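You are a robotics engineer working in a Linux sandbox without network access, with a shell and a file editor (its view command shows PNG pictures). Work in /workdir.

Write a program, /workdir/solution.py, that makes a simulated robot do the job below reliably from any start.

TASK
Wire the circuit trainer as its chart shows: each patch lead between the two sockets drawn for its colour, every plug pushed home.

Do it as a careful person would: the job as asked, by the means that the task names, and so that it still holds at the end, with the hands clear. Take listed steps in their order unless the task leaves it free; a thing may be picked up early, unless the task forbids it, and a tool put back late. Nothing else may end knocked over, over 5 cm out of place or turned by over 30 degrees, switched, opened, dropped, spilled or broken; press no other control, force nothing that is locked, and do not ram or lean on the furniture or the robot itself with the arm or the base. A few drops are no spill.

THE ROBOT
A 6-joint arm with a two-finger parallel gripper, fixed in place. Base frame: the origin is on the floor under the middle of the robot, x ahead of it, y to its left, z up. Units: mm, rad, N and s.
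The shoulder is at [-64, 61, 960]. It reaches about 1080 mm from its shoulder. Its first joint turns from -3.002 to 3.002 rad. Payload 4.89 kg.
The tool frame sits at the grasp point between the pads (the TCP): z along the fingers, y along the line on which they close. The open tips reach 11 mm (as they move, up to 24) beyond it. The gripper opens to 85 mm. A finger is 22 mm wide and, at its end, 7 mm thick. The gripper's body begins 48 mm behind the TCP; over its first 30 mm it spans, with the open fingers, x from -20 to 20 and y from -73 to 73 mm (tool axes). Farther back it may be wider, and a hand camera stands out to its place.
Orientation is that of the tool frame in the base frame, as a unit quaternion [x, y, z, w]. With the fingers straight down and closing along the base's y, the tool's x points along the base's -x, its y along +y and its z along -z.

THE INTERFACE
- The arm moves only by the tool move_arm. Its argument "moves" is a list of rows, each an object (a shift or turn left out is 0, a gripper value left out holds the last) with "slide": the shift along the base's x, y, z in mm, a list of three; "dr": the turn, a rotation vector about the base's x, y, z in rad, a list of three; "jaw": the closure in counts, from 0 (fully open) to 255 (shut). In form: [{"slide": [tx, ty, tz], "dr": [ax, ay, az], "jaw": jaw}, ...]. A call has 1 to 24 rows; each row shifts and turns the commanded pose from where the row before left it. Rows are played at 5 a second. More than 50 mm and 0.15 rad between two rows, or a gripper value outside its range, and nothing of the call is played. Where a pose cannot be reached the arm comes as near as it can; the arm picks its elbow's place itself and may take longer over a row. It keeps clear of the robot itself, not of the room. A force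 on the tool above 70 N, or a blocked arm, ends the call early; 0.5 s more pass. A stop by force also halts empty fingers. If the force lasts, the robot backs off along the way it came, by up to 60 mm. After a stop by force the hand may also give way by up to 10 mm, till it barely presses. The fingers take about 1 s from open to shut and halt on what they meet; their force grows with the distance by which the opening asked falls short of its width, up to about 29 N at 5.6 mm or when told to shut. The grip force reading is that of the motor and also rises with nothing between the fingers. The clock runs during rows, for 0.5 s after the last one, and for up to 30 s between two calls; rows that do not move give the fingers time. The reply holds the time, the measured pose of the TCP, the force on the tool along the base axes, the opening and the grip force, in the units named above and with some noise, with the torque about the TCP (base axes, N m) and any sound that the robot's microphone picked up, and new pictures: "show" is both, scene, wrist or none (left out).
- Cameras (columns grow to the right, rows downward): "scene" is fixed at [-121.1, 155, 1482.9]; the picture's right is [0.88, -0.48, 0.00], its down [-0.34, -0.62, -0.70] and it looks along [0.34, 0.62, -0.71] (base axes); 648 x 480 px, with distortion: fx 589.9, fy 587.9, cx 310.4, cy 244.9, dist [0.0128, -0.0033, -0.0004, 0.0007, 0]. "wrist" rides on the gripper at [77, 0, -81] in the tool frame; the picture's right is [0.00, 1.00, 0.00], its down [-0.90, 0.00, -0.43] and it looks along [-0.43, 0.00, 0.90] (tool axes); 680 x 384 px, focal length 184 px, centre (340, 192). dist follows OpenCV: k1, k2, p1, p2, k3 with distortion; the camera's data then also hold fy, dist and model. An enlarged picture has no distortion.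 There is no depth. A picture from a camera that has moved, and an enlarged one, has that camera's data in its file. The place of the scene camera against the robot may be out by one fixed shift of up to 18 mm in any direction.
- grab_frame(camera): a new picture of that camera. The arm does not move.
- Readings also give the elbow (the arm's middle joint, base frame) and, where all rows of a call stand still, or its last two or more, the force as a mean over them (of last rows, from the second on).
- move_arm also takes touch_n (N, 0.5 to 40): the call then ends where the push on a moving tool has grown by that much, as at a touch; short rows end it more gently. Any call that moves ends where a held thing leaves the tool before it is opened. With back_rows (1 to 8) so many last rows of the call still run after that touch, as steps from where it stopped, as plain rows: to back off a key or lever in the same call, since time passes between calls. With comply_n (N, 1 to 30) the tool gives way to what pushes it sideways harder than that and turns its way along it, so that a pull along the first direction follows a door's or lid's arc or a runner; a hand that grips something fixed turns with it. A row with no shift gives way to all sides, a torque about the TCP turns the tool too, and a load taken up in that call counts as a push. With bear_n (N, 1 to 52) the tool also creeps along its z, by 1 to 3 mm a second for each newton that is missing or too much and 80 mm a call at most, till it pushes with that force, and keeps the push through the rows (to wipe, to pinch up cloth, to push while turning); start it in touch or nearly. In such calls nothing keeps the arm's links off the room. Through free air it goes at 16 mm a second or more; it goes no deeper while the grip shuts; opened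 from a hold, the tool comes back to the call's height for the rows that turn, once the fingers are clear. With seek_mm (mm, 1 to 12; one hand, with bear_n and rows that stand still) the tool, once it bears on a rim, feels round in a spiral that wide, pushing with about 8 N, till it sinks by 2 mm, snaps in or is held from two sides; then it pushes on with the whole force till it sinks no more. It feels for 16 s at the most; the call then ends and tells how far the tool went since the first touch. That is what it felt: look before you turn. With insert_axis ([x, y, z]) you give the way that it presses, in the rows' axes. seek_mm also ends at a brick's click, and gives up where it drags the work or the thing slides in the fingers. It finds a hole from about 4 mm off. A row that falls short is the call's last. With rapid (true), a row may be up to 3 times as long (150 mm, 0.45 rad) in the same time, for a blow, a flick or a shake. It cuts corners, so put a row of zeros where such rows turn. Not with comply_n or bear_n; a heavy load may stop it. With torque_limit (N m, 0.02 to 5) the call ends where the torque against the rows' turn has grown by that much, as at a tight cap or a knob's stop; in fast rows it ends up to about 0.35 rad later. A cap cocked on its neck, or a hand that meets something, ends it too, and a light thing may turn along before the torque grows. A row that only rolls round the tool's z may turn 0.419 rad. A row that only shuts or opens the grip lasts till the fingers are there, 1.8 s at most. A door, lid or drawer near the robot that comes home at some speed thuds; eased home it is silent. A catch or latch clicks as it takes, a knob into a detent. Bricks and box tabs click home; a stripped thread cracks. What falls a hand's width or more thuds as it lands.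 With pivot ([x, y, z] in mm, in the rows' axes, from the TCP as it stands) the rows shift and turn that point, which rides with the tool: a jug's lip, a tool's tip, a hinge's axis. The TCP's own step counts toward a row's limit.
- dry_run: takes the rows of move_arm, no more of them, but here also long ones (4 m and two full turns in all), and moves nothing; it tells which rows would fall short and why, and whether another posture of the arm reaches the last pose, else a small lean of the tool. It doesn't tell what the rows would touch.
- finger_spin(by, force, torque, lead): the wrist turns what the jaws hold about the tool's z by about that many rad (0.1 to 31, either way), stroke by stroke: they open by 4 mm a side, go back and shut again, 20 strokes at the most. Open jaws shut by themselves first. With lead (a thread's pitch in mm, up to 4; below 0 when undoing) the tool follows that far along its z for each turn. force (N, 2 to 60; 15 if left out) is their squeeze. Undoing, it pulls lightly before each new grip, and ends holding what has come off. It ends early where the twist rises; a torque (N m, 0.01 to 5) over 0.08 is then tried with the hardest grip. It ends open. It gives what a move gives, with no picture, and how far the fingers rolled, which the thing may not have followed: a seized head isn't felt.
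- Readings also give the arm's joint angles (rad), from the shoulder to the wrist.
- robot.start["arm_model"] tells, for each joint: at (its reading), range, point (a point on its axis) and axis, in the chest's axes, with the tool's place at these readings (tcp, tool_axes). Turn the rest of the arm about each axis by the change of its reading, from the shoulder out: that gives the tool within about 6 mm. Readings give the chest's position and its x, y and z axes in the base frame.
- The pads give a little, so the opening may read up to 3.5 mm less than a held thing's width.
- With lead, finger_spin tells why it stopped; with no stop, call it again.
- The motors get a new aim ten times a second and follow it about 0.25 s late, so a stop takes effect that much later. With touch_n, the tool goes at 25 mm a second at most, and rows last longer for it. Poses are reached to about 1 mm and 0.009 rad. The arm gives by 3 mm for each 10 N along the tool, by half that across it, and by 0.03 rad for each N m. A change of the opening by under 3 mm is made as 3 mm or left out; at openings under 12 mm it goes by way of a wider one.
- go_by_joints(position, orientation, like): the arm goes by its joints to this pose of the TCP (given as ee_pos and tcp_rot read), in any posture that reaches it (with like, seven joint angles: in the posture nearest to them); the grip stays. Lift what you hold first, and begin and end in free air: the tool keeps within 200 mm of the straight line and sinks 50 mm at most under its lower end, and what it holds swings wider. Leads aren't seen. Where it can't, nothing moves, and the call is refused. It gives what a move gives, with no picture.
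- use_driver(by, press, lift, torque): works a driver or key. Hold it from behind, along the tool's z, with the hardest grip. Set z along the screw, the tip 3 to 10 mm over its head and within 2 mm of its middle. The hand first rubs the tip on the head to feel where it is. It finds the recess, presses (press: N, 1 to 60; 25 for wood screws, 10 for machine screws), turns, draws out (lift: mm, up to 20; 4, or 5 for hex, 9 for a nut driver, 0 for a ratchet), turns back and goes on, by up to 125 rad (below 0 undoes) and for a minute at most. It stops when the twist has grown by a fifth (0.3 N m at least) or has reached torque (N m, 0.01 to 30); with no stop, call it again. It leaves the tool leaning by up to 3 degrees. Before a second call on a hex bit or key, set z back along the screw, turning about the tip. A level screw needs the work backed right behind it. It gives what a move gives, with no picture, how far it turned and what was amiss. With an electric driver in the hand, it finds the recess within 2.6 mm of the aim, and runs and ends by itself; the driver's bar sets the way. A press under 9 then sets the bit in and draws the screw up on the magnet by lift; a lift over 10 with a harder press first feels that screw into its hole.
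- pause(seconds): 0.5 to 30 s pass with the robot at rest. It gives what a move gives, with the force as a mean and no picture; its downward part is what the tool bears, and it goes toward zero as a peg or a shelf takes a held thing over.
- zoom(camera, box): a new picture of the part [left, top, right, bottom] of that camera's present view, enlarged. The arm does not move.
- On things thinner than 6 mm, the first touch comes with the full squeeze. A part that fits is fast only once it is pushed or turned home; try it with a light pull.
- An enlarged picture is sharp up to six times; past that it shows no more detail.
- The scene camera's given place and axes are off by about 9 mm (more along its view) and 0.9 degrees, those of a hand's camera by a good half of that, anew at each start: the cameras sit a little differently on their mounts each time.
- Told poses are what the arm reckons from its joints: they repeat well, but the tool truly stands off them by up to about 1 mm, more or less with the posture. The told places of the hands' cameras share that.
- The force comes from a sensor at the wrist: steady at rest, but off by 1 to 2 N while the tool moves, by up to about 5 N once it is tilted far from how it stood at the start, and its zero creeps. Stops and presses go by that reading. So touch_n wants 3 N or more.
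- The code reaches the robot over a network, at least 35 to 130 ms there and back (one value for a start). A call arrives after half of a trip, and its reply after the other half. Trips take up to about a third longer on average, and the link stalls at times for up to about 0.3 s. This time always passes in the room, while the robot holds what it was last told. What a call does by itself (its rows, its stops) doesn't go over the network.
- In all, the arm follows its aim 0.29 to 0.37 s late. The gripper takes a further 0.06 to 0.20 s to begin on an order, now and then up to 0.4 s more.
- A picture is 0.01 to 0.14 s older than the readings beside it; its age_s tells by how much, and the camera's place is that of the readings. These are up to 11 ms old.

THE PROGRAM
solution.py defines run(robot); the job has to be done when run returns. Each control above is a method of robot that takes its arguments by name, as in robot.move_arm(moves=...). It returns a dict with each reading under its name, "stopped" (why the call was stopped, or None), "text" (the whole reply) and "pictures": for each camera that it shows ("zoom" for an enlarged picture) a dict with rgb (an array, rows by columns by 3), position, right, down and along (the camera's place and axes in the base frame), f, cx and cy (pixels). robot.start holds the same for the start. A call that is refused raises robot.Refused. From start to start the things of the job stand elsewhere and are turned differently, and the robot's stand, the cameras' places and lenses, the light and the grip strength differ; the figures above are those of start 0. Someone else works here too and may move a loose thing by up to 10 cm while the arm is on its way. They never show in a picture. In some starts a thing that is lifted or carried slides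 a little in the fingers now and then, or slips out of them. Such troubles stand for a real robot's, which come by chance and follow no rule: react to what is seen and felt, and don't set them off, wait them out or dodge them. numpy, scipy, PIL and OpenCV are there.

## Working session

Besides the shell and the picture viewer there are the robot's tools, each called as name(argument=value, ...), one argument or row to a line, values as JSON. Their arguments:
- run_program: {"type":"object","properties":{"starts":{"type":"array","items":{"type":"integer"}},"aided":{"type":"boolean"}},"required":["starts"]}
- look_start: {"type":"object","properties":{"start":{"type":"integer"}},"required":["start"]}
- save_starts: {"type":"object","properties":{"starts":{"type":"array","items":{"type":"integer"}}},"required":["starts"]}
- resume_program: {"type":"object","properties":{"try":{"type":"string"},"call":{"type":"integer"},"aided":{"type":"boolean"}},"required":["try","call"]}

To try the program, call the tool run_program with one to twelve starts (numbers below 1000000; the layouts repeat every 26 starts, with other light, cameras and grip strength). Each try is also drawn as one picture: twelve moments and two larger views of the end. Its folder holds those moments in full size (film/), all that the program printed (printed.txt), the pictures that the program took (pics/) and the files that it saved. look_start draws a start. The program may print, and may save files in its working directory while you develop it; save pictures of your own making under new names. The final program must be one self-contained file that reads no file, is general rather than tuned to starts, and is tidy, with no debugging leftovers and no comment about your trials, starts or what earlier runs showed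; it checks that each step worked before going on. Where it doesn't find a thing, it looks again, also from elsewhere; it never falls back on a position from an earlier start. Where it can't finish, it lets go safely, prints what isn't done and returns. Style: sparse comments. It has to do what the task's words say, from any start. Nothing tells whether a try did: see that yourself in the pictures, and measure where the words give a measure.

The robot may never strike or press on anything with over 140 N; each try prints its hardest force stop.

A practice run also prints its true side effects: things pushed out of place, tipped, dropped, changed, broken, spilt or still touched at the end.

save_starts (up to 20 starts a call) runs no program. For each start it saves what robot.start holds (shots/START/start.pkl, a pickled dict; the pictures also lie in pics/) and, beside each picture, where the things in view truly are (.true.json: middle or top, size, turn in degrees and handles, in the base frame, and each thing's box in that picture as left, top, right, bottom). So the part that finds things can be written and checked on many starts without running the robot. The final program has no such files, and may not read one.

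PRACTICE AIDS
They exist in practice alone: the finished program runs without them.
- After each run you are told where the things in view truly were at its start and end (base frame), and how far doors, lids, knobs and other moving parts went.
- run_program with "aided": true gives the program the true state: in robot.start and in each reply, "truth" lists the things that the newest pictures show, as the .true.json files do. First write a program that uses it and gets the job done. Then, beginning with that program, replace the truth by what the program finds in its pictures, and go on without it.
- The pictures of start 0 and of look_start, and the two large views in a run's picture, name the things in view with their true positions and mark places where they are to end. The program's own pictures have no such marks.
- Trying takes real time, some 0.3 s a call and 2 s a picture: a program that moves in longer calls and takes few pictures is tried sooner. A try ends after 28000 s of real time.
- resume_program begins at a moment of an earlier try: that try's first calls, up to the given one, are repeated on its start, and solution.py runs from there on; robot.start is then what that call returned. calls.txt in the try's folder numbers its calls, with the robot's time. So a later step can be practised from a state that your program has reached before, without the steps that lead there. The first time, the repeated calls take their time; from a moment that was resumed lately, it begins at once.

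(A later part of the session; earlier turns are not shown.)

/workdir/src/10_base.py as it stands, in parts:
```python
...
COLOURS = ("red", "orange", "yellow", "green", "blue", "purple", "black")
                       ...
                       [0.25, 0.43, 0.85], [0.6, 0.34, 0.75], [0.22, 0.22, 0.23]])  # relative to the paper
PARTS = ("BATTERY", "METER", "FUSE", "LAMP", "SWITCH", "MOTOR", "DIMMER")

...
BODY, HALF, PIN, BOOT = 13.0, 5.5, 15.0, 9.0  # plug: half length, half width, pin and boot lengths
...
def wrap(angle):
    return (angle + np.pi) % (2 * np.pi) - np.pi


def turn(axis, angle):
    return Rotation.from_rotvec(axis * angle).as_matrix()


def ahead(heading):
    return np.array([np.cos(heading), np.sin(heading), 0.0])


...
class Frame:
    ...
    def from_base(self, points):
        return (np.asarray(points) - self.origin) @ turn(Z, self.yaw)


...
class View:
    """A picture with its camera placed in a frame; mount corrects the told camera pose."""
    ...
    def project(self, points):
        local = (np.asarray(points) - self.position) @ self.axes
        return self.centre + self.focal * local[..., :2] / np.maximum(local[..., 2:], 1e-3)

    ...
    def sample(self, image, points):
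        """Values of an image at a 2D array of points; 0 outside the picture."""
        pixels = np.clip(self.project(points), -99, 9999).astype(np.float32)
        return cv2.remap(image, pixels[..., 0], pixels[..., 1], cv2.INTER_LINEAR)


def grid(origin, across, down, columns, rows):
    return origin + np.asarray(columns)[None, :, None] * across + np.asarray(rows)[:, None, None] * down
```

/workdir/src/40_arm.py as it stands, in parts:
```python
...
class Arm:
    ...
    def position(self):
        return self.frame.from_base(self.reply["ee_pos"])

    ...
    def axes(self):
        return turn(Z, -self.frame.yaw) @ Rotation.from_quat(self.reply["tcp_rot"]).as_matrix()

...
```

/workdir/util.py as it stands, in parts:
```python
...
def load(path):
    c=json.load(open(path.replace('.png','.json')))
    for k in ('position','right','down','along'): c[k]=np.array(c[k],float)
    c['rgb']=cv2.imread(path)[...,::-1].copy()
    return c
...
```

```bash
cd /workdir; cat > src/30_plugs.py <<'EOF'


# ---------------------------------------------------------------- leads and plugs

@dataclass
class Plug:
    colour: str
    centre: np.ndarray  # of the body
    heading: float
    score: float = 0.0


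def lead_maps(rgb):
    """For each pixel, its share of each lead colour."""
    red, green, blue = cv2.split(np.log(cv2.GaussianBlur(rgb.astype(np.float32), (0, 0), 0.8) + 4))
    shade = np.dstack([red - green, green - blue, 0.4 * (red + green + blue) / 3])
    wood = np.array([0.21, 0.34, np.median(shade[..., 2])])
    for spread in (0.25, 0.12):
        near = shade[::4, ::4][np.linalg.norm(shade[::4, ::4, :2] - wood[:2], axis=2) < spread]
        if len(near) > 200:
            wood = np.median(near, 0)
    misfit = ((shade[:, :, None] - (wood + SHADES).astype(np.float32)) ** 2).sum(3)
    share = np.exp((misfit.min(2, keepdims=True) - misfit) / 0.03)
    return (share / share.sum(2, keepdims=True))[..., :len(COLOURS)]


def patch(along, across):
    return np.array([[u, v] for u in along for v in across], float)


class TableMap:
    """The lead colours on the table, at 1 mm a cell, from one or more views."""

    def __init__(self, views, low, high):
        self.low = np.array(low, float)
        points = grid(Z * HALF, X, Y, np.arange(low[0], high[0]), np.arange(low[1], high[1]))
        total, count = 0, 0
        for view in views:
            maps = lead_maps(view.rgb)
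            seen = view.sample(np.ones(maps.shape[:2], np.float32), points) * ~behind_trainer(view, points)
            total = total + np.dstack([view.sample(m, points) for m in cv2.split(maps)]) * (seen > 0)[..., None]
            count = count + seen
        self.shares = (total / np.maximum(count, 1e-3)[..., None]).astype(np.float32)
        self.bare = ((count > 0.5) - self.shares.sum(2)).astype(np.float32)

    def at(self, image, points):
        cells = (np.asarray(points)[..., :2] - self.low).astype(np.float32)
        return cv2.remap(image, cells[..., 0], cells[..., 1], cv2.INTER_LINEAR)

    def plugs(self, colour):
        """Plug-shaped things of a colour, best first."""
        own = np.ascontiguousarray(self.shares[..., COLOURS.index(colour)])
        evidence = own - self.bare
        thick = cv2.blur(own, (7, 7))
        spots = np.argwhere(thick[::2, ::2] > 0.62)[:, ::-1] * 2 + self.low
        spots = spots[:30000]
        if not len(spots):
            return []
        parts = [(evidence, 0.7, patch(np.linspace(-11.5, 11.5, 8), (-4, -1.5, 1.5, 4))),
                 (evidence, 0.2, patch((-20, -17, -14), (-1.8, 1.8))),
                 (evidence, 0.1, patch((-24, -27, -30), (0,))),
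                 (own, -0.35, patch(np.linspace(-12, 12, 5), (-10, 10))),
                 (own, -0.3, patch((17, 20), (-4.5, -3.5, 3.5, 4.5))),
                 (own, -0.15, patch((33, 37), (-2, 0, 2))),
                 (own, -0.15, patch((-23, -26), (-6, 6)))]
        headings = np.arange(-np.pi, np.pi, np.pi / 36)
        scores = np.array([sum(weight * self.at(image, spots[:, None] + offsets @ turn(Z, h)[:2, :2].T).mean(1)
                               for image, weight, offsets in parts) for h in headings])
        found = []
        for k in np.argsort(-scores.max(0)):
            plug = Plug(colour, np.append(spots[k], HALF), headings[scores[:, k].argmax()], scores[:, k].max())
            if plug.score < 0.3 or len(found) == 5:
                break
            gaps = [np.abs((plug.centre - other.centre) @ turn(Z, other.heading)) for other in found]
            if all(along > 22 or across > 9 for along, across, _ in gaps):
                found.append(plug)
        return found


def behind_trainer(view, points):
    """Which points the trainer hides from a camera in front of it."""
    ray = points - view.position
    hit = view.position + ray * (-view.position[0] / np.maximum(ray[..., :1], 1e-3))
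    return (points[..., 0] > -2) & (np.abs(hit[..., 1]) < 262)


def silhouette(view, centre, axes):
    """Outlines in the picture of a plug's body and boot."""
    side = HALF - 0.25
    body = [[x, y, z] for x in (0.25 - BODY, BODY - 0.25) for y in (-side, side) for z in (-side, side)]
    boot = [[x, r * np.cos(a), r * np.sin(a)] for x, r in ((-BODY, 4.2), (-BODY - BOOT, 2.6))
            for a in np.arange(8) * np.pi / 4]
    return [cv2.convexHull(view.project(centre + np.array(part) @ axes.T).astype(np.float32))[:, 0]
            for part in (body, boot)]


def cover(view, centre, axes):
    mask = np.zeros(view.rgb.shape[:2], np.uint8)
    for outline in silhouette(view, centre, axes):
        cv2.fillConvexPoly(mask, np.int32(np.clip(outline, -9999, 9999) * 16), 255, cv2.LINE_AA, 4)
    return mask.astype(np.float32) / 255


def climb(value, start, steps, rounds=5):
    """Pattern search for a maximum; the steps are halved each round."""
    best, top = np.array(start, float), value(start)
    moves = np.concatenate([steps, np.negative(steps)])
    for size in 0.5 ** np.arange(rounds):
        for _ in range(12):
            values = [value(best + size * move) for move in moves]
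            if max(values) <= top:
                break
            best, top = best + size * moves[np.argmax(values)], max(values)
    return best


def evidence_map(view, colour):
    """1 on the colour, -1 on no lead, 0 on other leads."""
    maps = lead_maps(view.rgb)
    return maps[..., COLOURS.index(colour)] + maps.sum(2) - 1


def fit_lying(view, plug):
    """The plug's exact pose on the table."""
    evidence = evidence_map(view, plug.colour)

    def mask(p):
        return cover(view, np.array([p[0], p[1], HALF]), turn(Z, p[2]))

    p = climb(lambda p: np.vdot(mask(p), evidence), [*plug.centre[:2], plug.heading], np.diag([2, 2, 0.1]))
    return Plug(plug.colour, np.array([p[0], p[1], HALF]), p[2], np.vdot(mask(p), evidence) / max(mask(p).sum(), 1))
EOF
python3 - <<'EOF'
s=open('/workdir/src/10_base.py').read()
s=s.replace('''PARTS = (''','''# log(R/G), log(G/B) and brightness against the wood: the lead colours, then wood, shaded wood and grey.
SHADES = np.array([[0.76, -0.21, -0.22], [0.33, 0.28, -0.03], [0.0, 0.76, -0.02], [-0.85, 0.2, -0.1],
                   [-0.57, -0.82, -0.13], [0.15, -0.92, -0.13], [-0.18, -0.32, -0.5],
                   [0.0, 0.0, 0.05], [0.03, 0.06, -0.25], [-0.17, -0.26, -0.05]])
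PARTS = (''')
open('/workdir/src/10_base.py','w').write(s)
EOF
cat > t_plug.py <<'EOF'
import pickle,glob,json,re,time
exec(open('src/10_base.py').read()+open('src/20_trainer.py').read()+open('src/30_plugs.py').read())
np.set_printoptions(precision=2,suppress=True,linewidth=200)
PAL=np.array([[255,0,0],[255,128,0],[255,255,0],[0,200,0],[0,80,255],[170,0,255],[0,0,0]])
L=[];E=[];E2=[];SH={c:[] for c in COLOURS}
for f in sorted(glob.glob('runs/00[78]_start*')):
    d=pickle.load(open(f+'/data.pkl','rb')); fr=Frame(*d['frame'])
    n=int(f.split('start')[1])
    tr=json.load(open(f'shots/{n}/pics/000_scene.true.json'))['things']
    t=time.time()
    V={k:View(p,fr,d['mount']) for k,p in d['keep'].items()}
    m=TableMap([V['left'],V['right']],(-330,-460),(60,460))
    P={c:m.plugs(c) for c in COLOURS}
    print(n,round(time.time()-t,1),*[f'{c}{np.array([p.score for p in P[c]])}' for c in COLOURS])
    im=(m.shares@PAL+m.bare[...,None]*200).clip(0,255).astype(np.uint8)
    for c in COLOURS:
        for p in P[c][:2]:
            a=p.centre[:2]-m.low; cv2.line(im,tuple(a.astype(int)),tuple((a+28*ahead(p.heading)[:2]).astype(int)),(255,255,255),1)
    L.append(np.rot90(im)[:,::-1])
    for q in tr:
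        if 'plug' in q['name']:
            a=np.radians(q['yaw']+90); p=fr.from_base(np.array(q['centre'])-7.5*ahead(a)); c=q['name'].split()[0]
            b=min(P[c][:2],key=lambda b:np.linalg.norm(b.centre-p))
            E.append([*((b.centre-p)@turn(Z,b.heading))[:2],np.degrees(wrap(b.heading+fr.yaw-a))])
            for k in ('lowz','lowz2','lowz3'):
                uv=V[k].project(p)
                if 60<uv[0]<620 and 70<uv[1]<300:
                    g=fit_lying(V[k],b); E2.append([*((g.centre-p)@turn(Z,g.heading))[:2],np.degrees(wrap(g.heading+fr.yaw-a)),g.score])
                    if np.abs(E2[-1][:3]).max()>2.5 or g.score<0.6: print('   ',c,k,np.array(E2[-1]))
E=np.array(E);E2=np.array(E2);print(E.mean(0),E.std(0),abs(E).max(0));print(len(E2),E2.mean(0),E2.std(0))
cv2.imwrite('view/a.png',np.vstack([np.hstack(L[k:k+2]) for k in (0,4,8)])[...,::-1])
EOF
python3 t_plug.py
```

```text
0 0.5 red[0.99 0.99 0.36] orange[0.98 0.95] yellow[0.98 0.97 0.31] green[0.99 0.9 ] blue[0.96 0.96] purple[0.94 0.92] black[0.83 0.75 0.69 0.68 0.68]
    orange lowz [-0.54 -0.63 -0.67  0.43]
    orange lowz2 [-0.55  0.14  1.48  0.58]
23 0.5 red[0.99 0.99 0.31] orange[0.97 0.94 0.35] yellow[0.99 0.99 0.36] green[0.98 0.97] blue[0.96 0.94] purple[0.96 0.94] black[0.82 0.73 0.69 0.68 0.51]
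    orange lowz [0.18 1.1  0.01 0.42]
    orange lowz2 [-0.14  0.38 -0.35  0.56]
    orange lowz2 [-0.58 -0.12 -0.71  0.48]
    green lowz2 [-0.07  1.88  4.23  0.63]
8 0.6 red[1. 1.] orange[0.97 0.97] yellow[1.   0.99 0.38 0.35] green[1.   0.99 0.33] blue[0.97 0.94 0.41] purple[0.99 0.95] black[0.82 0.77 0.73 0.72 0.69]
    orange lowz [ 0.56 -0.61 -0.21  0.39]
    orange lowz2 [ 0.34 -0.78 -0.21  0.58]
13 0.5 red[0.98 0.98] orange[0.95 0.95 0.32] yellow[0.98 0.98 0.37 0.35] green[1.   1.   0.34] blue[0.99 0.99 0.42] purple[0.99 0.95] black[0.82 0.73 0.69 0.68 0.67]
    orange lowz [-0.55  0.83  0.32  0.37]
    orange lowz2 [-0.21  1.16  1.75  0.54]
15 0.5 red[0.99 0.96] orange[0.99 0.93] yellow[0.98 0.96 0.42 0.31] green[0.99 0.98 0.5  0.47 0.33] blue[0.96 0.95 0.34] purple[0.98 0.93 0.3 ] black[0.81 0.74 0.74 0.69 0.68]
    orange lowz [-0.57  1.09 -0.73  0.45]
    orange lowz2 [-0.57  1.22  0.35  0.57]
17 0.5 red[0.99 0.98] orange[0.96 0.96 0.32] yellow[0.98 0.97] green[1.   0.97] blue[0.94 0.89 0.35 0.31] purple[0.96 0.89] black[0.83 0.76 0.76 0.68 0.68]
    orange lowz [-0.15 -0.12 -0.04  0.29]
    orange lowz2 [-0.39 -0.03  1.04  0.56]
    orange lowz [ 0.64 -0.36  0.53  0.54]
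    orange lowz2 [ 0.02 -0.89 -0.9   0.52]
    green lowz2 [-0.36  0.8   2.53  0.7 ]
20 0.5 red[1.   0.99] orange[0.97 0.97 0.51] yellow[0.98 0.97 0.39 0.37 0.32] green[1.   0.99 0.32] blue[0.97 0.95] purple[0.98 0.97] black[0.8  0.78 0.72 0.71 0.69]
21 0.5 red[0.99 0.98] orange[0.97 0.93] yellow[1.   0.99 0.45 0.33] green[0.99 0.99] blue[0.99 0.98 0.44 0.37] purple[0.97 0.96] black[0.81 0.76 0.73 0.7  0.69]
    orange lowz [-0.07  0.22 -2.34  0.37]
    orange lowz2 [ 0.37 -0.24  1.96  0.58]
22 0.5 red[0.99 0.98] orange[0.99 0.97 0.33] yellow[0.99 0.96] green[0.99 0.98 0.36] blue[0.99 0.98] purple[1. 1.] black[0.83 0.8  0.72 0.7  0.66]
    orange lowz [0.32 1.79 1.9  0.33]
    orange lowz2 [0.47 1.59 0.83 0.59]
    orange lowz [-0.58  1.09 -0.23  0.56]
    green lowz2 [0.39 3.04 3.62 0.69]
3 0.5 red[0.99 0.98] orange[0.96 0.96 0.34] yellow[0.97 0.89] green[0.99 0.98 0.6  0.44] blue[1.   0.98 0.38 0.35] purple[0.97 0.88] black[0.85 0.74 0.71 0.67 0.66]
    orange lowz [-0.57  0.06  0.34  0.4 ]
    orange lowz2 [-0.2  -0.55 -0.73  0.54]
    orange lowz2 [ 0.11 -0.75  0.77  0.46]
9 0.5 red[1.   0.99 0.61 0.33] orange[0.99 0.98 0.33 0.33] yellow[0.99 0.95] green[0.97 0.95] blue[0.96 0.93] purple[0.95 0.94 0.55 0.4 ] black[0.71 0.7  0.67 0.66 0.63]
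    orange lowz [ 0.17 -0.8  -0.85  0.39]
    orange lowz2 [-0.64 -0.81  0.22  0.6 ]
[0.78 0.05 0.06] [1.25 1.15 1.94] [4.74 3.53 5.06]
85 [-0.1   0.14  0.15  0.68] [0.5  0.82 1.08 0.16]
```

View /workdir/view/a.png

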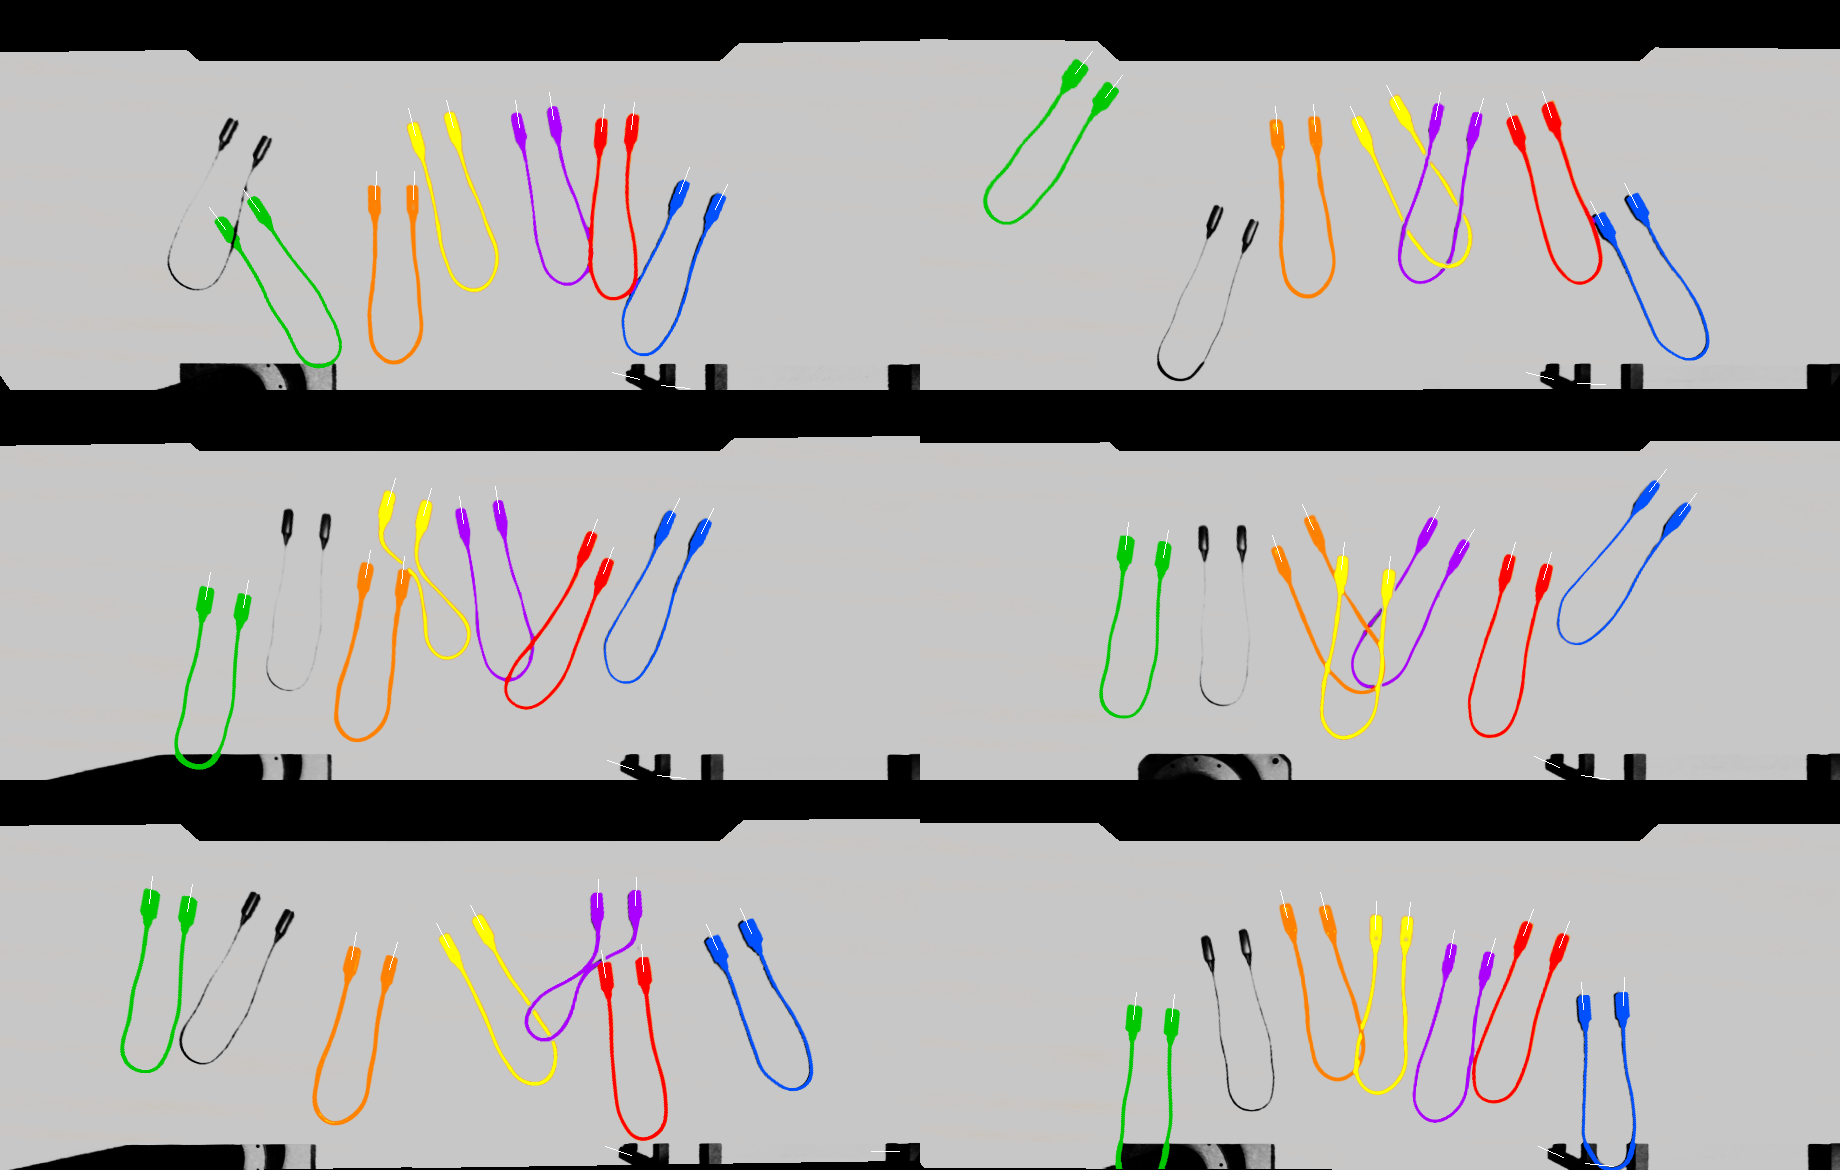

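```bash
cd /workdir && ls && cat src/10_base.py src/20_trainer.py
```

```text
ba0.py
ba1.py
exp1.py
explib.py
mont.py
pics
runs
shots
solution.py
src
start0
t_arm.py
t_col.py
t_find.py
t_plug.py
t_reach.py
util.py
view
"""Wire the circuit trainer as its chart shows.

Work is done in the bench frame: origin on the table under the middle of the socket row,
x into the trainer's front, y to the left, z up. A heading of 0 points at the trainer.
"""
from dataclasses import dataclass

import cv2
import numpy as np
from scipy.optimize import least_squares, linear_sum_assignment
from scipy.spatial.transform import Rotation

COLOURS = ("red", "orange", "yellow", "green", "blue", "purple", "black")
CHART_INKS = np.array([[0.85, 0.24, 0.24], [1.0, 0.56, 0.22], [1.0, 0.85, 0.26], [0.26, 0.6, 0.36],
                       [0.25, 0.43, 0.85], [0.6, 0.34, 0.75], [0.22, 0.22, 0.23]])  # relative to the paper
# log(R/G), log(G/B) and brightness against the wood: the lead colours, then wood, shaded wood and grey.
SHADES = np.array([[0.76, -0.21, -0.22], [0.33, 0.28, -0.03], [0.0, 0.76, -0.02], [-0.85, 0.2, -0.1],
                   [-0.57, -0.82, -0.13], [0.15, -0.92, -0.13], [-0.18, -0.32, -0.5],
                   [0.0, 0.0, 0.05], [0.03, 0.06, -0.25], [-0.17, -0.26, -0.05]])
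PARTS = ("BATTERY", "METER", "FUSE", "LAMP", "SWITCH", "MOTOR", "DIMMER")

# Sizes in mm.
USUAL_TABLE = 740.0
SOCKET_Z = 40.5
SOCKETS = np.array([[0.0, 70.0 * (3 - i // 2) + 16.0 - 32.0 * (i % 2), SOCKET_Z] for i in range(14)])
TRAINER_TOP = 75.0
BODY, HALF, PIN, BOOT = 13.0, 5.5, 15.0, 9.0  # plug: half length, half width, pin and boot lengths
TIPS = 24.0  # nearly shut finger tips beyond the TCP

X, Y, Z = np.eye(3)
FINGERS_DOWN = np.diag([-1.0, 1.0, -1.0])


class Trouble(Exception):
    """A step did not work."""


def wrap(angle):
    return (angle + np.pi) % (2 * np.pi) - np.pi


def turn(axis, angle):
    return Rotation.from_rotvec(axis * angle).as_matrix()


def ahead(heading):
    return np.array([np.cos(heading), np.sin(heading), 0.0])


def socket_name(index):
    return PARTS[index // 2] + "+-"[index % 2]


@dataclass
class Frame:
    origin: np.ndarray
    yaw: float

    def to_base(self, points):
        return self.origin + np.asarray(points) @ turn(Z, self.yaw).T

    def from_base(self, points):
        return (np.asarray(points) - self.origin) @ turn(Z, self.yaw)


BASE = Frame(np.zeros(3), 0.0)


class View:
    """A picture with its camera placed in a frame; mount corrects the told camera pose."""

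    def __init__(self, picture, frame=BASE, mount=np.zeros(6)):
        self.picture = picture
        self.rgb = picture["rgb"]
        axes = np.column_stack([picture[k] for k in ("right", "down", "along")])
        self.position = frame.from_base(picture["position"] + axes @ mount[:3])
        self.axes = turn(Z, -frame.yaw) @ axes @ Rotation.from_rotvec(mount[3:]).as_matrix()
        self.focal = np.array([picture["f"], picture.get("fy", picture["f"])])
        self.centre = np.array([picture["cx"], picture["cy"]]) - 0.5

    def project(self, points):
        local = (np.asarray(points) - self.position) @ self.axes
        return self.centre + self.focal * local[..., :2] / np.maximum(local[..., 2:], 1e-3)

    def at_height(self, pixel, z):
        ray = self.axes @ np.append((np.asarray(pixel) - self.centre) / self.focal, 1.0)
        return self.position + ray * (z - self.position[2]) / ray[2]

    def sample(self, image, points):
        """Values of an image at a 2D array of points; 0 outside the picture."""
        pixels = np.clip(self.project(points), -99, 9999).astype(np.float32)
        return cv2.remap(image, pixels[..., 0], pixels[..., 1], cv2.INTER_LINEAR)


def grid(origin, across, down, columns, rows):
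    return origin + np.asarray(columns)[None, :, None] * across + np.asarray(rows)[:, None, None] * down


# ---------------------------------------------------------------- trainer and chart

def tone_maps(rgb):
    """Rough maps of pale, dark, yellow, red and wooden areas."""
    hue, sat, val = cv2.split(cv2.cvtColor(rgb.astype(np.float32) / 255, cv2.COLOR_RGB2HSV))
    val /= np.percentile(val, 90)
    maps = dict(pale=(sat < 0.25) & (val > 0.55), dark=val < 0.4,
                yellow=(hue > 41) & (hue < 68) & (sat > 0.6) & (val > 0.5),
                red=((hue < 14) | (hue > 340)) & (sat > 0.5),
                wood=(hue > 18) & (hue < 52) & (sat > 0.3))
    return {k: m.astype(np.float32) for k, m in maps.items()}


def find_trainer(view):
    """Rough bench frame from the look of the trainer's top, with a score from 0 to 1."""
    top = TRAINER_TOP
    disc = np.array([50.0, -140.0, top + 31])
    row = np.linspace(-235, 235, 12)
    marks = [("pale", [[12, y, top] for y in row]),
             ("pale", [[x, y, top] for x in (30, 55, 80) for y in (35, -35, -240)]),
             ("dark", [[x, y, top + 18] for x in (40, 60) for y in (190, 230)]),
             ("dark", [[50, -210, top + 8]]),
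             ("red", [[50, -70, top + 8]]),
             ("yellow", [disc + 10 * ahead(a) for a in np.arange(6)]),
             ("wood", [[-30, y, 0] for y in row])]
    maps = {k: cv2.GaussianBlur(m, (0, 0), 1.5) for k, m in tone_maps(view.rgb).items()}

    def best_of(poses):
        cos, sin = np.cos(poses[:, 3:]), np.sin(poses[:, 3:])
        score = 0
        for tone, points in marks:
            x, y, z = (np.array(points, float) - disc).T
            placed = poses[:, None, :3] + np.stack([cos * x - sin * y, sin * x + cos * y, z + 0 * cos], -1)
            score = score + view.sample(maps[tone], placed).mean(1) / len(marks)
        return score.max(), poses[score.argmax()]

    blobs = cv2.morphologyEx((maps["yellow"] > 0.5).astype(np.uint8), cv2.MORPH_OPEN, np.ones((3, 3)))
    steps = np.array([[x, y, 0, a] for x in range(-8, 9, 4) for y in range(-8, 9, 4)
                      for a in np.arange(-np.pi, np.pi, 0.02)])
    found = [best_of(steps + np.append(view.at_height(seed, USUAL_TABLE + disc[2]), 0))
             for seed in cv2.connectedComponentsWithStats(blobs)[3][1:]]
    if not found:
        return 0.0, None
    score, pose = max(found, key=lambda f: f[0])
    return score, Frame(pose[:3] - turn(Z, pose[3]) @ disc, pose[3])


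def find_sockets(view):
    """Pixels of the printed socket discs, by socket number."""
    step = 0.25
    ys, zs = np.arange(-310, 310, step), np.arange(-15, 100, step)
    face = view.sample(view.rgb, grid(0.0, Y, Z, ys, zs)).astype(np.float32)
    green = cv2.GaussianBlur(face[..., 1], (0, 0), 1.5)
    paper = cv2.morphologyEx(green, cv2.MORPH_CLOSE, np.ones((101, 101)))
    discs = []
    for outline in cv2.findContours((green < 0.62 * paper).astype(np.uint8), cv2.RETR_LIST,
                                    cv2.CHAIN_APPROX_NONE)[0]:
        m = cv2.moments(outline)
        radius = cv2.minEnclosingCircle(outline)[1]
        if 110 < m["m00"] * step ** 2 < 300 and m["m00"] > 0.72 * np.pi * radius ** 2:
            u, v = m["m10"] / m["m00"], m["m01"] / m["m00"]
            r, g, _ = face[int(v), max(int(u) - 24, 0):int(u) + 25].mean(0)
            discs.append((ys[0] + u * step, zs[0] + v * step, r < 1.7 * g))
    if len(discs) < 4:
        return {}
    y, z, black = np.array(discs).T
    line = np.polyval(np.polyfit(y, z, 1, w=np.abs(z - np.median(z)) < 15), y)
    unlike = (black[:, None] != np.arange(14) % 2) | (np.abs(z - line) > 3)[:, None]
    tries = [np.abs(y[:, None] - SOCKETS[:, 1] * scale - shift) + 99 * unlike
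             for scale in np.arange(0.88, 1.12, 0.01) for shift in range(-32, 33, 2)]
    gaps = min(tries, key=lambda g: np.minimum(g.min(1), 5).sum())
    return {int(g.argmin()): view.project([0, y[k], z[k]]) for k, g in enumerate(gaps) if g.min() < 4}


def calibrate(sightings, bench, mount):
    """Fit the bench frame and the hand camera's mounting error to the sockets seen."""

    def misses(p):
        frame = Frame(p[:3], p[3])
        return np.concatenate([(View(picture, frame, p[4:]).project(SOCKETS[list(seen)])
                                - list(seen.values())).ravel() * 184 / picture["f"]
                               for picture, seen in sightings])

    def residuals(p):
        return np.concatenate([misses(p) / 0.25, p[4:7] / 4, p[7:] / 0.007])

    p = least_squares(residuals, np.r_[bench.origin, bench.yaw, mount], loss="soft_l1",
                      x_scale=[1, 1, 1, 0.003, 1, 1, 1, 0.003, 0.003, 0.003]).x
    return Frame(p[:3], p[3]), p[4:], np.median(np.abs(misses(p)))


def chart_plane(ys, heights):
    """Points on the leaning board behind the trainer, roughly."""
    return grid(np.array([110.0, 0, 90]), Y, np.array([0.3, 0, 0.954]), ys, heights)


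def read_chart(view):
    """The two socket numbers for each colour, or None if the chart is not clear."""
    step = 0.5
    chart = view.sample(view.rgb, chart_plane(np.arange(300, -300, -step), np.arange(400, 60, -step)))
    chart = chart.astype(np.float32) + 1
    chart /= cv2.blur(cv2.morphologyEx(chart, cv2.MORPH_CLOSE, np.ones((71, 71))), (41, 41))
    ink = cv2.morphologyEx((chart[..., 1] < 0.6).astype(np.uint8), cv2.MORPH_OPEN,
                           cv2.getStructuringElement(cv2.MORPH_ELLIPSE, (13, 13)))
    _, _, stats, centres = cv2.connectedComponentsWithStats(ink)
    wide, high = stats[:, 2] * step, stats[:, 3] * step
    discs = centres[(wide > 10) & (wide < 22) & (high > 6) & (high < 24)]
    for u, v in discs:
        for slope in np.arange(-0.1, 0.1, 0.01):
            row = discs[np.abs(discs[:, 1] - v - slope * (discs[:, 0] - u)) < 4 / step]
            row = row[np.argsort(row[:, 0])]
            gaps = np.diff(row[:, 0])
            if len(row) == 14 and gaps.max() < 1.6 * gaps.min():
                wiring = read_lines(chart, row, gaps.mean())
                if wiring:
                    return wiring
    return None


def read_lines(chart, discs, pitch):
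    """Match the lines that leave the drawn sockets with the colours, two for each."""
    inks = []
    for u, v in discs:
        stub = chart[int(v + 0.55 * pitch):int(v + 0.75 * pitch), int(u - 0.25 * pitch):int(u + 0.25 * pitch)]
        stub = stub.mean(0)
        inks.append(stub[stub.sum(1).argmin()])
    misfit = np.linalg.norm(np.array(inks)[:, None] - np.repeat(CHART_INKS, 2, 0), axis=2)
    sockets, ends = linear_sum_assignment(misfit)
    if misfit[sockets, ends].max() > 0.35:
        return None
    return {colour: sockets[ends // 2 == k].tolist() for k, colour in enumerate(COLOURS)}
```

```bash
cd /workdir && cat src/30_plugs.py src/40_arm.py exp1.py
```

```text
# ---------------------------------------------------------------- leads and plugs

@dataclass
class Plug:
    colour: str
    centre: np.ndarray  # of the body
    heading: float
    score: float = 0.0


def lead_maps(rgb):
    """For each pixel, its share of each lead colour."""
    red, green, blue = cv2.split(np.log(cv2.GaussianBlur(rgb.astype(np.float32), (0, 0), 0.8) + 4))
    shade = np.dstack([red - green, green - blue, 0.4 * (red + green + blue) / 3])
    wood = np.array([0.21, 0.34, np.median(shade[..., 2])])
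    for spread in (0.25, 0.12):
        near = shade[::4, ::4][np.linalg.norm(shade[::4, ::4, :2] - wood[:2], axis=2) < spread]
        if len(near) > 200:
            wood = np.median(near, 0)
    misfit = ((shade[:, :, None] - (wood + SHADES).astype(np.float32)) ** 2).sum(3)
    share = np.exp((misfit.min(2, keepdims=True) - misfit) / 0.03)
    return (share / share.sum(2, keepdims=True))[..., :len(COLOURS)]


def patch(along, across):
    return np.array([[u, v] for u in along for v in across], float)


class TableMap:
    """The lead colours on the table, at 1 mm a cell, from one or more views."""

    def __init__(self, views, low, high):
        self.low = np.array(low, float)
        points = grid(Z * HALF, X, Y, np.arange(low[0], high[0]), np.arange(low[1], high[1]))
        total, count = 0, 0
        for view in views:
            maps = lead_maps(view.rgb)
            seen = view.sample(np.ones(maps.shape[:2], np.float32), points) * ~behind_trainer(view, points)
            total = total + np.dstack([view.sample(m, points) for m in cv2.split(maps)]) * (seen > 0)[..., None]
            count = count + seen
        self.shares = (total / np.maximum(count, 1e-3)[..., None]).astype(np.float32)
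        self.bare = ((count > 0.5) - self.shares.sum(2)).astype(np.float32)

    def at(self, image, points):
        cells = (np.asarray(points)[..., :2] - self.low).astype(np.float32)
        return cv2.remap(image, cells[..., 0], cells[..., 1], cv2.INTER_LINEAR)

    def plugs(self, colour):
        """Plug-shaped things of a colour, best first."""
        own = np.ascontiguousarray(self.shares[..., COLOURS.index(colour)])
        evidence = own - self.bare
        thick = cv2.blur(own, (7, 7))
        spots = np.argwhere(thick[::2, ::2] > 0.62)[:, ::-1] * 2 + self.low
        spots = spots[:30000]
        if not len(spots):
            return []
        parts = [(evidence, 0.7, patch(np.linspace(-11.5, 11.5, 8), (-4, -1.5, 1.5, 4))),
                 (evidence, 0.2, patch((-20, -17, -14), (-1.8, 1.8))),
                 (evidence, 0.1, patch((-24, -27, -30), (0,))),
                 (own, -0.35, patch(np.linspace(-12, 12, 5), (-10, 10))),
                 (own, -0.3, patch((17, 20), (-4.5, -3.5, 3.5, 4.5))),
                 (own, -0.15, patch((33, 37), (-2, 0, 2))),
                 (own, -0.15, patch((-23, -26), (-6, 6)))]
        headings = np.arange(-np.pi, np.pi, np.pi / 36)
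        scores = np.array([sum(weight * self.at(image, spots[:, None] + offsets @ turn(Z, h)[:2, :2].T).mean(1)
                               for image, weight, offsets in parts) for h in headings])
        found = []
        for k in np.argsort(-scores.max(0)):
            plug = Plug(colour, np.append(spots[k], HALF), headings[scores[:, k].argmax()], scores[:, k].max())
            if plug.score < 0.3 or len(found) == 5:
                break
            gaps = [np.abs((plug.centre - other.centre) @ turn(Z, other.heading)) for other in found]
            if all(along > 22 or across > 9 for along, across, _ in gaps):
                found.append(plug)
        return found


def behind_trainer(view, points):
    """Which points the trainer hides from a camera in front of it."""
    ray = points - view.position
    hit = view.position + ray * (-view.position[0] / np.maximum(ray[..., :1], 1e-3))
    return (points[..., 0] > -2) & (np.abs(hit[..., 1]) < 262)


def silhouette(view, centre, axes):
    """Outlines in the picture of a plug's body and boot."""
    side = HALF - 0.25
    body = [[x, y, z] for x in (0.25 - BODY, BODY - 0.25) for y in (-side, side) for z in (-side, side)]
    boot = [[x, r * np.cos(a), r * np.sin(a)] for x, r in ((-BODY, 4.2), (-BODY - BOOT, 2.6))
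            for a in np.arange(8) * np.pi / 4]
    return [cv2.convexHull(view.project(centre + np.array(part) @ axes.T).astype(np.float32))[:, 0]
            for part in (body, boot)]


def cover(view, centre, axes):
    mask = np.zeros(view.rgb.shape[:2], np.uint8)
    for outline in silhouette(view, centre, axes):
        cv2.fillConvexPoly(mask, np.int32(np.clip(outline, -9999, 9999) * 16), 255, cv2.LINE_AA, 4)
    return mask.astype(np.float32) / 255


def climb(value, start, steps, rounds=5):
    """Pattern search for a maximum; the steps are halved each round."""
    best, top = np.array(start, float), value(start)
    moves = np.concatenate([steps, np.negative(steps)])
    for size in 0.5 ** np.arange(rounds):
        for _ in range(12):
            values = [value(best + size * move) for move in moves]
            if max(values) <= top:
                break
            best, top = best + size * moves[np.argmax(values)], max(values)
    return best


def evidence_map(view, colour):
    """1 on the colour, -1 on no lead, 0 on other leads."""
    maps = lead_maps(view.rgb)
    return maps[..., COLOURS.index(colour)] + maps.sum(2) - 1


def fit_lying(view, plug):
    """The plug's exact pose on the table."""
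    evidence = evidence_map(view, plug.colour)

    def mask(p):
        return cover(view, np.array([p[0], p[1], HALF]), turn(Z, p[2]))

    p = climb(lambda p: np.vdot(mask(p), evidence), [*plug.centre[:2], plug.heading], np.diag([2, 2, 0.1]))
    return Plug(plug.colour, np.array([p[0], p[1], HALF]), p[2], np.vdot(mask(p), evidence) / max(mask(p).sum(), 1))


# ---------------------------------------------------------------- arm

def attitude(heading, tilt=0.0, roll=0.0):
    """Tool axes: fingers down, forward by tilt and to the left by roll, the camera behind them."""
    return turn(Z, heading) @ turn(X, roll) @ FINGERS_DOWN @ turn(Y, -tilt)


class Arm:
    """Moves and pictures in the bench frame."""

    def __init__(self, robot):
        self.robot = robot
        self.reply = robot.start
        self.frame = BASE
        self.mount = np.zeros(6)
        self.aim = np.array(self.reply["ee_pos"])
        self.aim_axes = Rotation.from_quat(self.reply["tcp_rot"]).as_matrix()
        joints = self.reply["joint angles"]
        self.angles = np.array([joints[0] - joints[-1], 0.0, 0.0])
        self.told_camera = View(robot.start["pictures"]["wrist"], BASE)
        self.told_camera.position = (self.told_camera.position - self.aim) @ self.aim_axes
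        self.told_camera.axes = self.aim_axes.T @ self.told_camera.axes

        model = robot.start["arm_model"]
        waist, shoulder, _, elbow, wrist, _, flange = np.array(model["point"])
        side = np.array(model["axis"][1])
        links = np.array([elbow - shoulder, wrist - elbow, flange - wrist])
        upper, fore, _ = np.linalg.norm(links - np.outer(links @ side, side), axis=1)
        self.waist = waist + self.reply["chest position"]
        self.span = upper + fore
        self.side_offset = (flange - waist) @ side
        self.wrist_link = links[2] @ np.cross(model["axis"][6], side)
        self.tool_length = (model["tcp"] - wrist) @ model["axis"][6]

    @property
    def position(self):
        return self.frame.from_base(self.reply["ee_pos"])

    @property
    def target(self):
        return self.frame.from_base(self.aim)

    @property
    def axes(self):
        return turn(Z, -self.frame.yaw) @ Rotation.from_quat(self.reply["tcp_rot"]).as_matrix()

    @property
    def heading(self):
        return wrap(self.angles[0] - self.frame.yaw)

    @property
    def width(self):
        return self.reply["width"]

    @property
    def force(self):
        return np.array(self.reply.get("mean force", self.reply["force"])) @ turn(Z, self.frame.yaw)

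    def posture(self, position, heading, tilt=0.0, roll=0.0):
        """Spare reach in mm, and the angles of the first and the last joint."""
        tool = attitude(heading + self.frame.yaw, tilt, roll)
        centre = self.frame.to_base(position) - self.tool_length * tool[:, 2] - self.waist
        first = np.arctan2(centre[1], centre[0]) - np.arcsin(min(1, self.side_offset / np.hypot(*centre[:2])))
        side = ahead(first + np.pi / 2)
        link = np.cross(tool[:, 2], side)
        link /= np.linalg.norm(link)
        spare = self.span - np.linalg.norm(centre - self.side_offset * side - self.wrist_link * link)
        return spare, first, np.arctan2(link @ tool[:, 1], -link @ tool[:, 0])

    def go(self, *waypoints, angles=None, opening=None, step=40.0, rest=0, **options):
        """Move through waypoints, turning on the way to the last; True if something stopped it."""
        points = [self.aim] + [self.frame.to_base(p) for p in waypoints or [self.target]]
        total = np.zeros(3)
        if angles is not None:
            _, first, last = self.posture(self.frame.from_base(points[-1]), *angles)
            total = np.array(angles, float) - self.angles
            total[0] = first - last + wrap(angles[0] + self.frame.yaw - first + last) - self.angles[0]
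        rows, axes = [], self.aim_axes
        for k, (start, end) in enumerate(zip(points, points[1:]), 2):
            change = total * (k == len(points))
            count = int(max(np.linalg.norm(end - start) / step, np.linalg.norm(change) / 0.125)) + 1
            for share in np.arange(1, count + 1) / count:
                new = attitude(*(self.angles + share * change)) if change.any() else axes
                rows.append({"slide": ((end - start) / count).tolist(),
                             "dr": Rotation.from_matrix(new @ axes.T).as_rotvec().tolist()})
                axes = new
        if opening is not None:
            rows[0]["jaw"] = int(np.clip(255 * (85.3 - opening) / 85.3, 0, 255))
        rows += [{"slide": [0, 0, 0]}] * rest
        for k in range(0, len(rows), 24):
            self.reply = self.robot.move_arm(moves=rows[k:k + 24], **options)
            if self.reply["stopped"]:
                break
        self.aim, self.aim_axes, self.angles = points[-1], axes, self.angles + total
        return bool(self.reply["stopped"])

    def look(self, points=None):
        """A hand camera picture, enlarged to just take in the given points."""
        if points is None:
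            return View(self.robot.grab_frame(camera="wrist")["pictures"]["wrist"], self.frame, self.mount)
        camera = self.told_camera
        shift = camera.axes @ self.mount[:3]
        pixels = camera.project((np.asarray(points) - self.position) @ self.axes - shift)
        size = np.array(camera.rgb.shape[1::-1])
        low, high = np.clip(pixels.min(0), 0, size), np.clip(pixels.max(0), 0, size)
        box = size * np.clip(((high - low) / size).max(), 1 / 6, 1)
        corner = np.clip((low + high - box) / 2, 0, size - box)
        reply = self.robot.zoom(camera="wrist", box=[int(v) for v in (*corner, *(corner + box))])
        return View(reply["pictures"]["zoom"], self.frame, self.mount)

import pickle
def run(robot):
    arm=Arm(robot)
    score,bench=find_trainer(View(robot.start['pictures']['scene']))
    arm.frame=bench
    sight=[]; keep={}
    for k,(p,ang) in enumerate([((-150,0,260),(0,0.6,0)),((-100,130,150),(-0.6,0.6,0)),((-60,130,100),(0,0.5,0)),((-100,-90,150),(0.5,0.7,0)),((-60,-110,100),(0,0.5,-0.3)),((-100,0,130),(0,0.7,0.4))]):
        arm.go(p,angles=ang,opening=85,rest=1)
        v=arm.look()
        seen=find_sockets(v)
        pass
        if len(seen)>=4:
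            sight.append((v.picture,seen))
            arm.frame,arm.mount,e=calibrate(sight,arm.frame,arm.mount)
            pass
    arm.go((-70,0,460),angles=(0,0.85,0),rest=1)
    keep['chart0']=arm.look().picture
    keep['chart']=arm.look([[x,y,z] for x,z in ((110,100),(230,450)) for y in (-300,300)]).picture
    arm.go((-160,0,280),angles=(0,0.0,0),rest=1)
    keep['all']=arm.look().picture
    keep['left']=arm.look([[x,y,0] for x in (-330,20) for y in (-30,450)]).picture
    keep['right']=arm.look([[x,y,0] for x in (-330,20) for y in (30,-450)]).picture
    arm.go((-50,0,100),angles=(0,0.0,0),opening=22,rest=1)
    keep['low']=arm.look().picture
    keep['lowz']=arm.look([[x,y,0] for x in (-180,-30) for y in (-100,100)]).picture
    arm.go((-50,180,100),angles=(0,0.3,0),opening=22,rest=1)
    keep['lowz2']=arm.look([[x,y,0] for x in (-180,-30) for y in (80,280)]).picture
    arm.go((-70,-150,100),angles=(0,0.3,0),opening=22,rest=1)
    keep['lowz3']=arm.look([[x,y,0] for x in (-180,-30) for y in (-100,-280)]).picture
    pickle.dump(dict(keep=keep,frame=(arm.frame.origin,arm.frame.yaw),mount=arm.mount,sight=sight),open('data.pkl','wb'))
    print([len(s) for _,s in sight],arm.frame.origin.round(1),round(e,3))
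```

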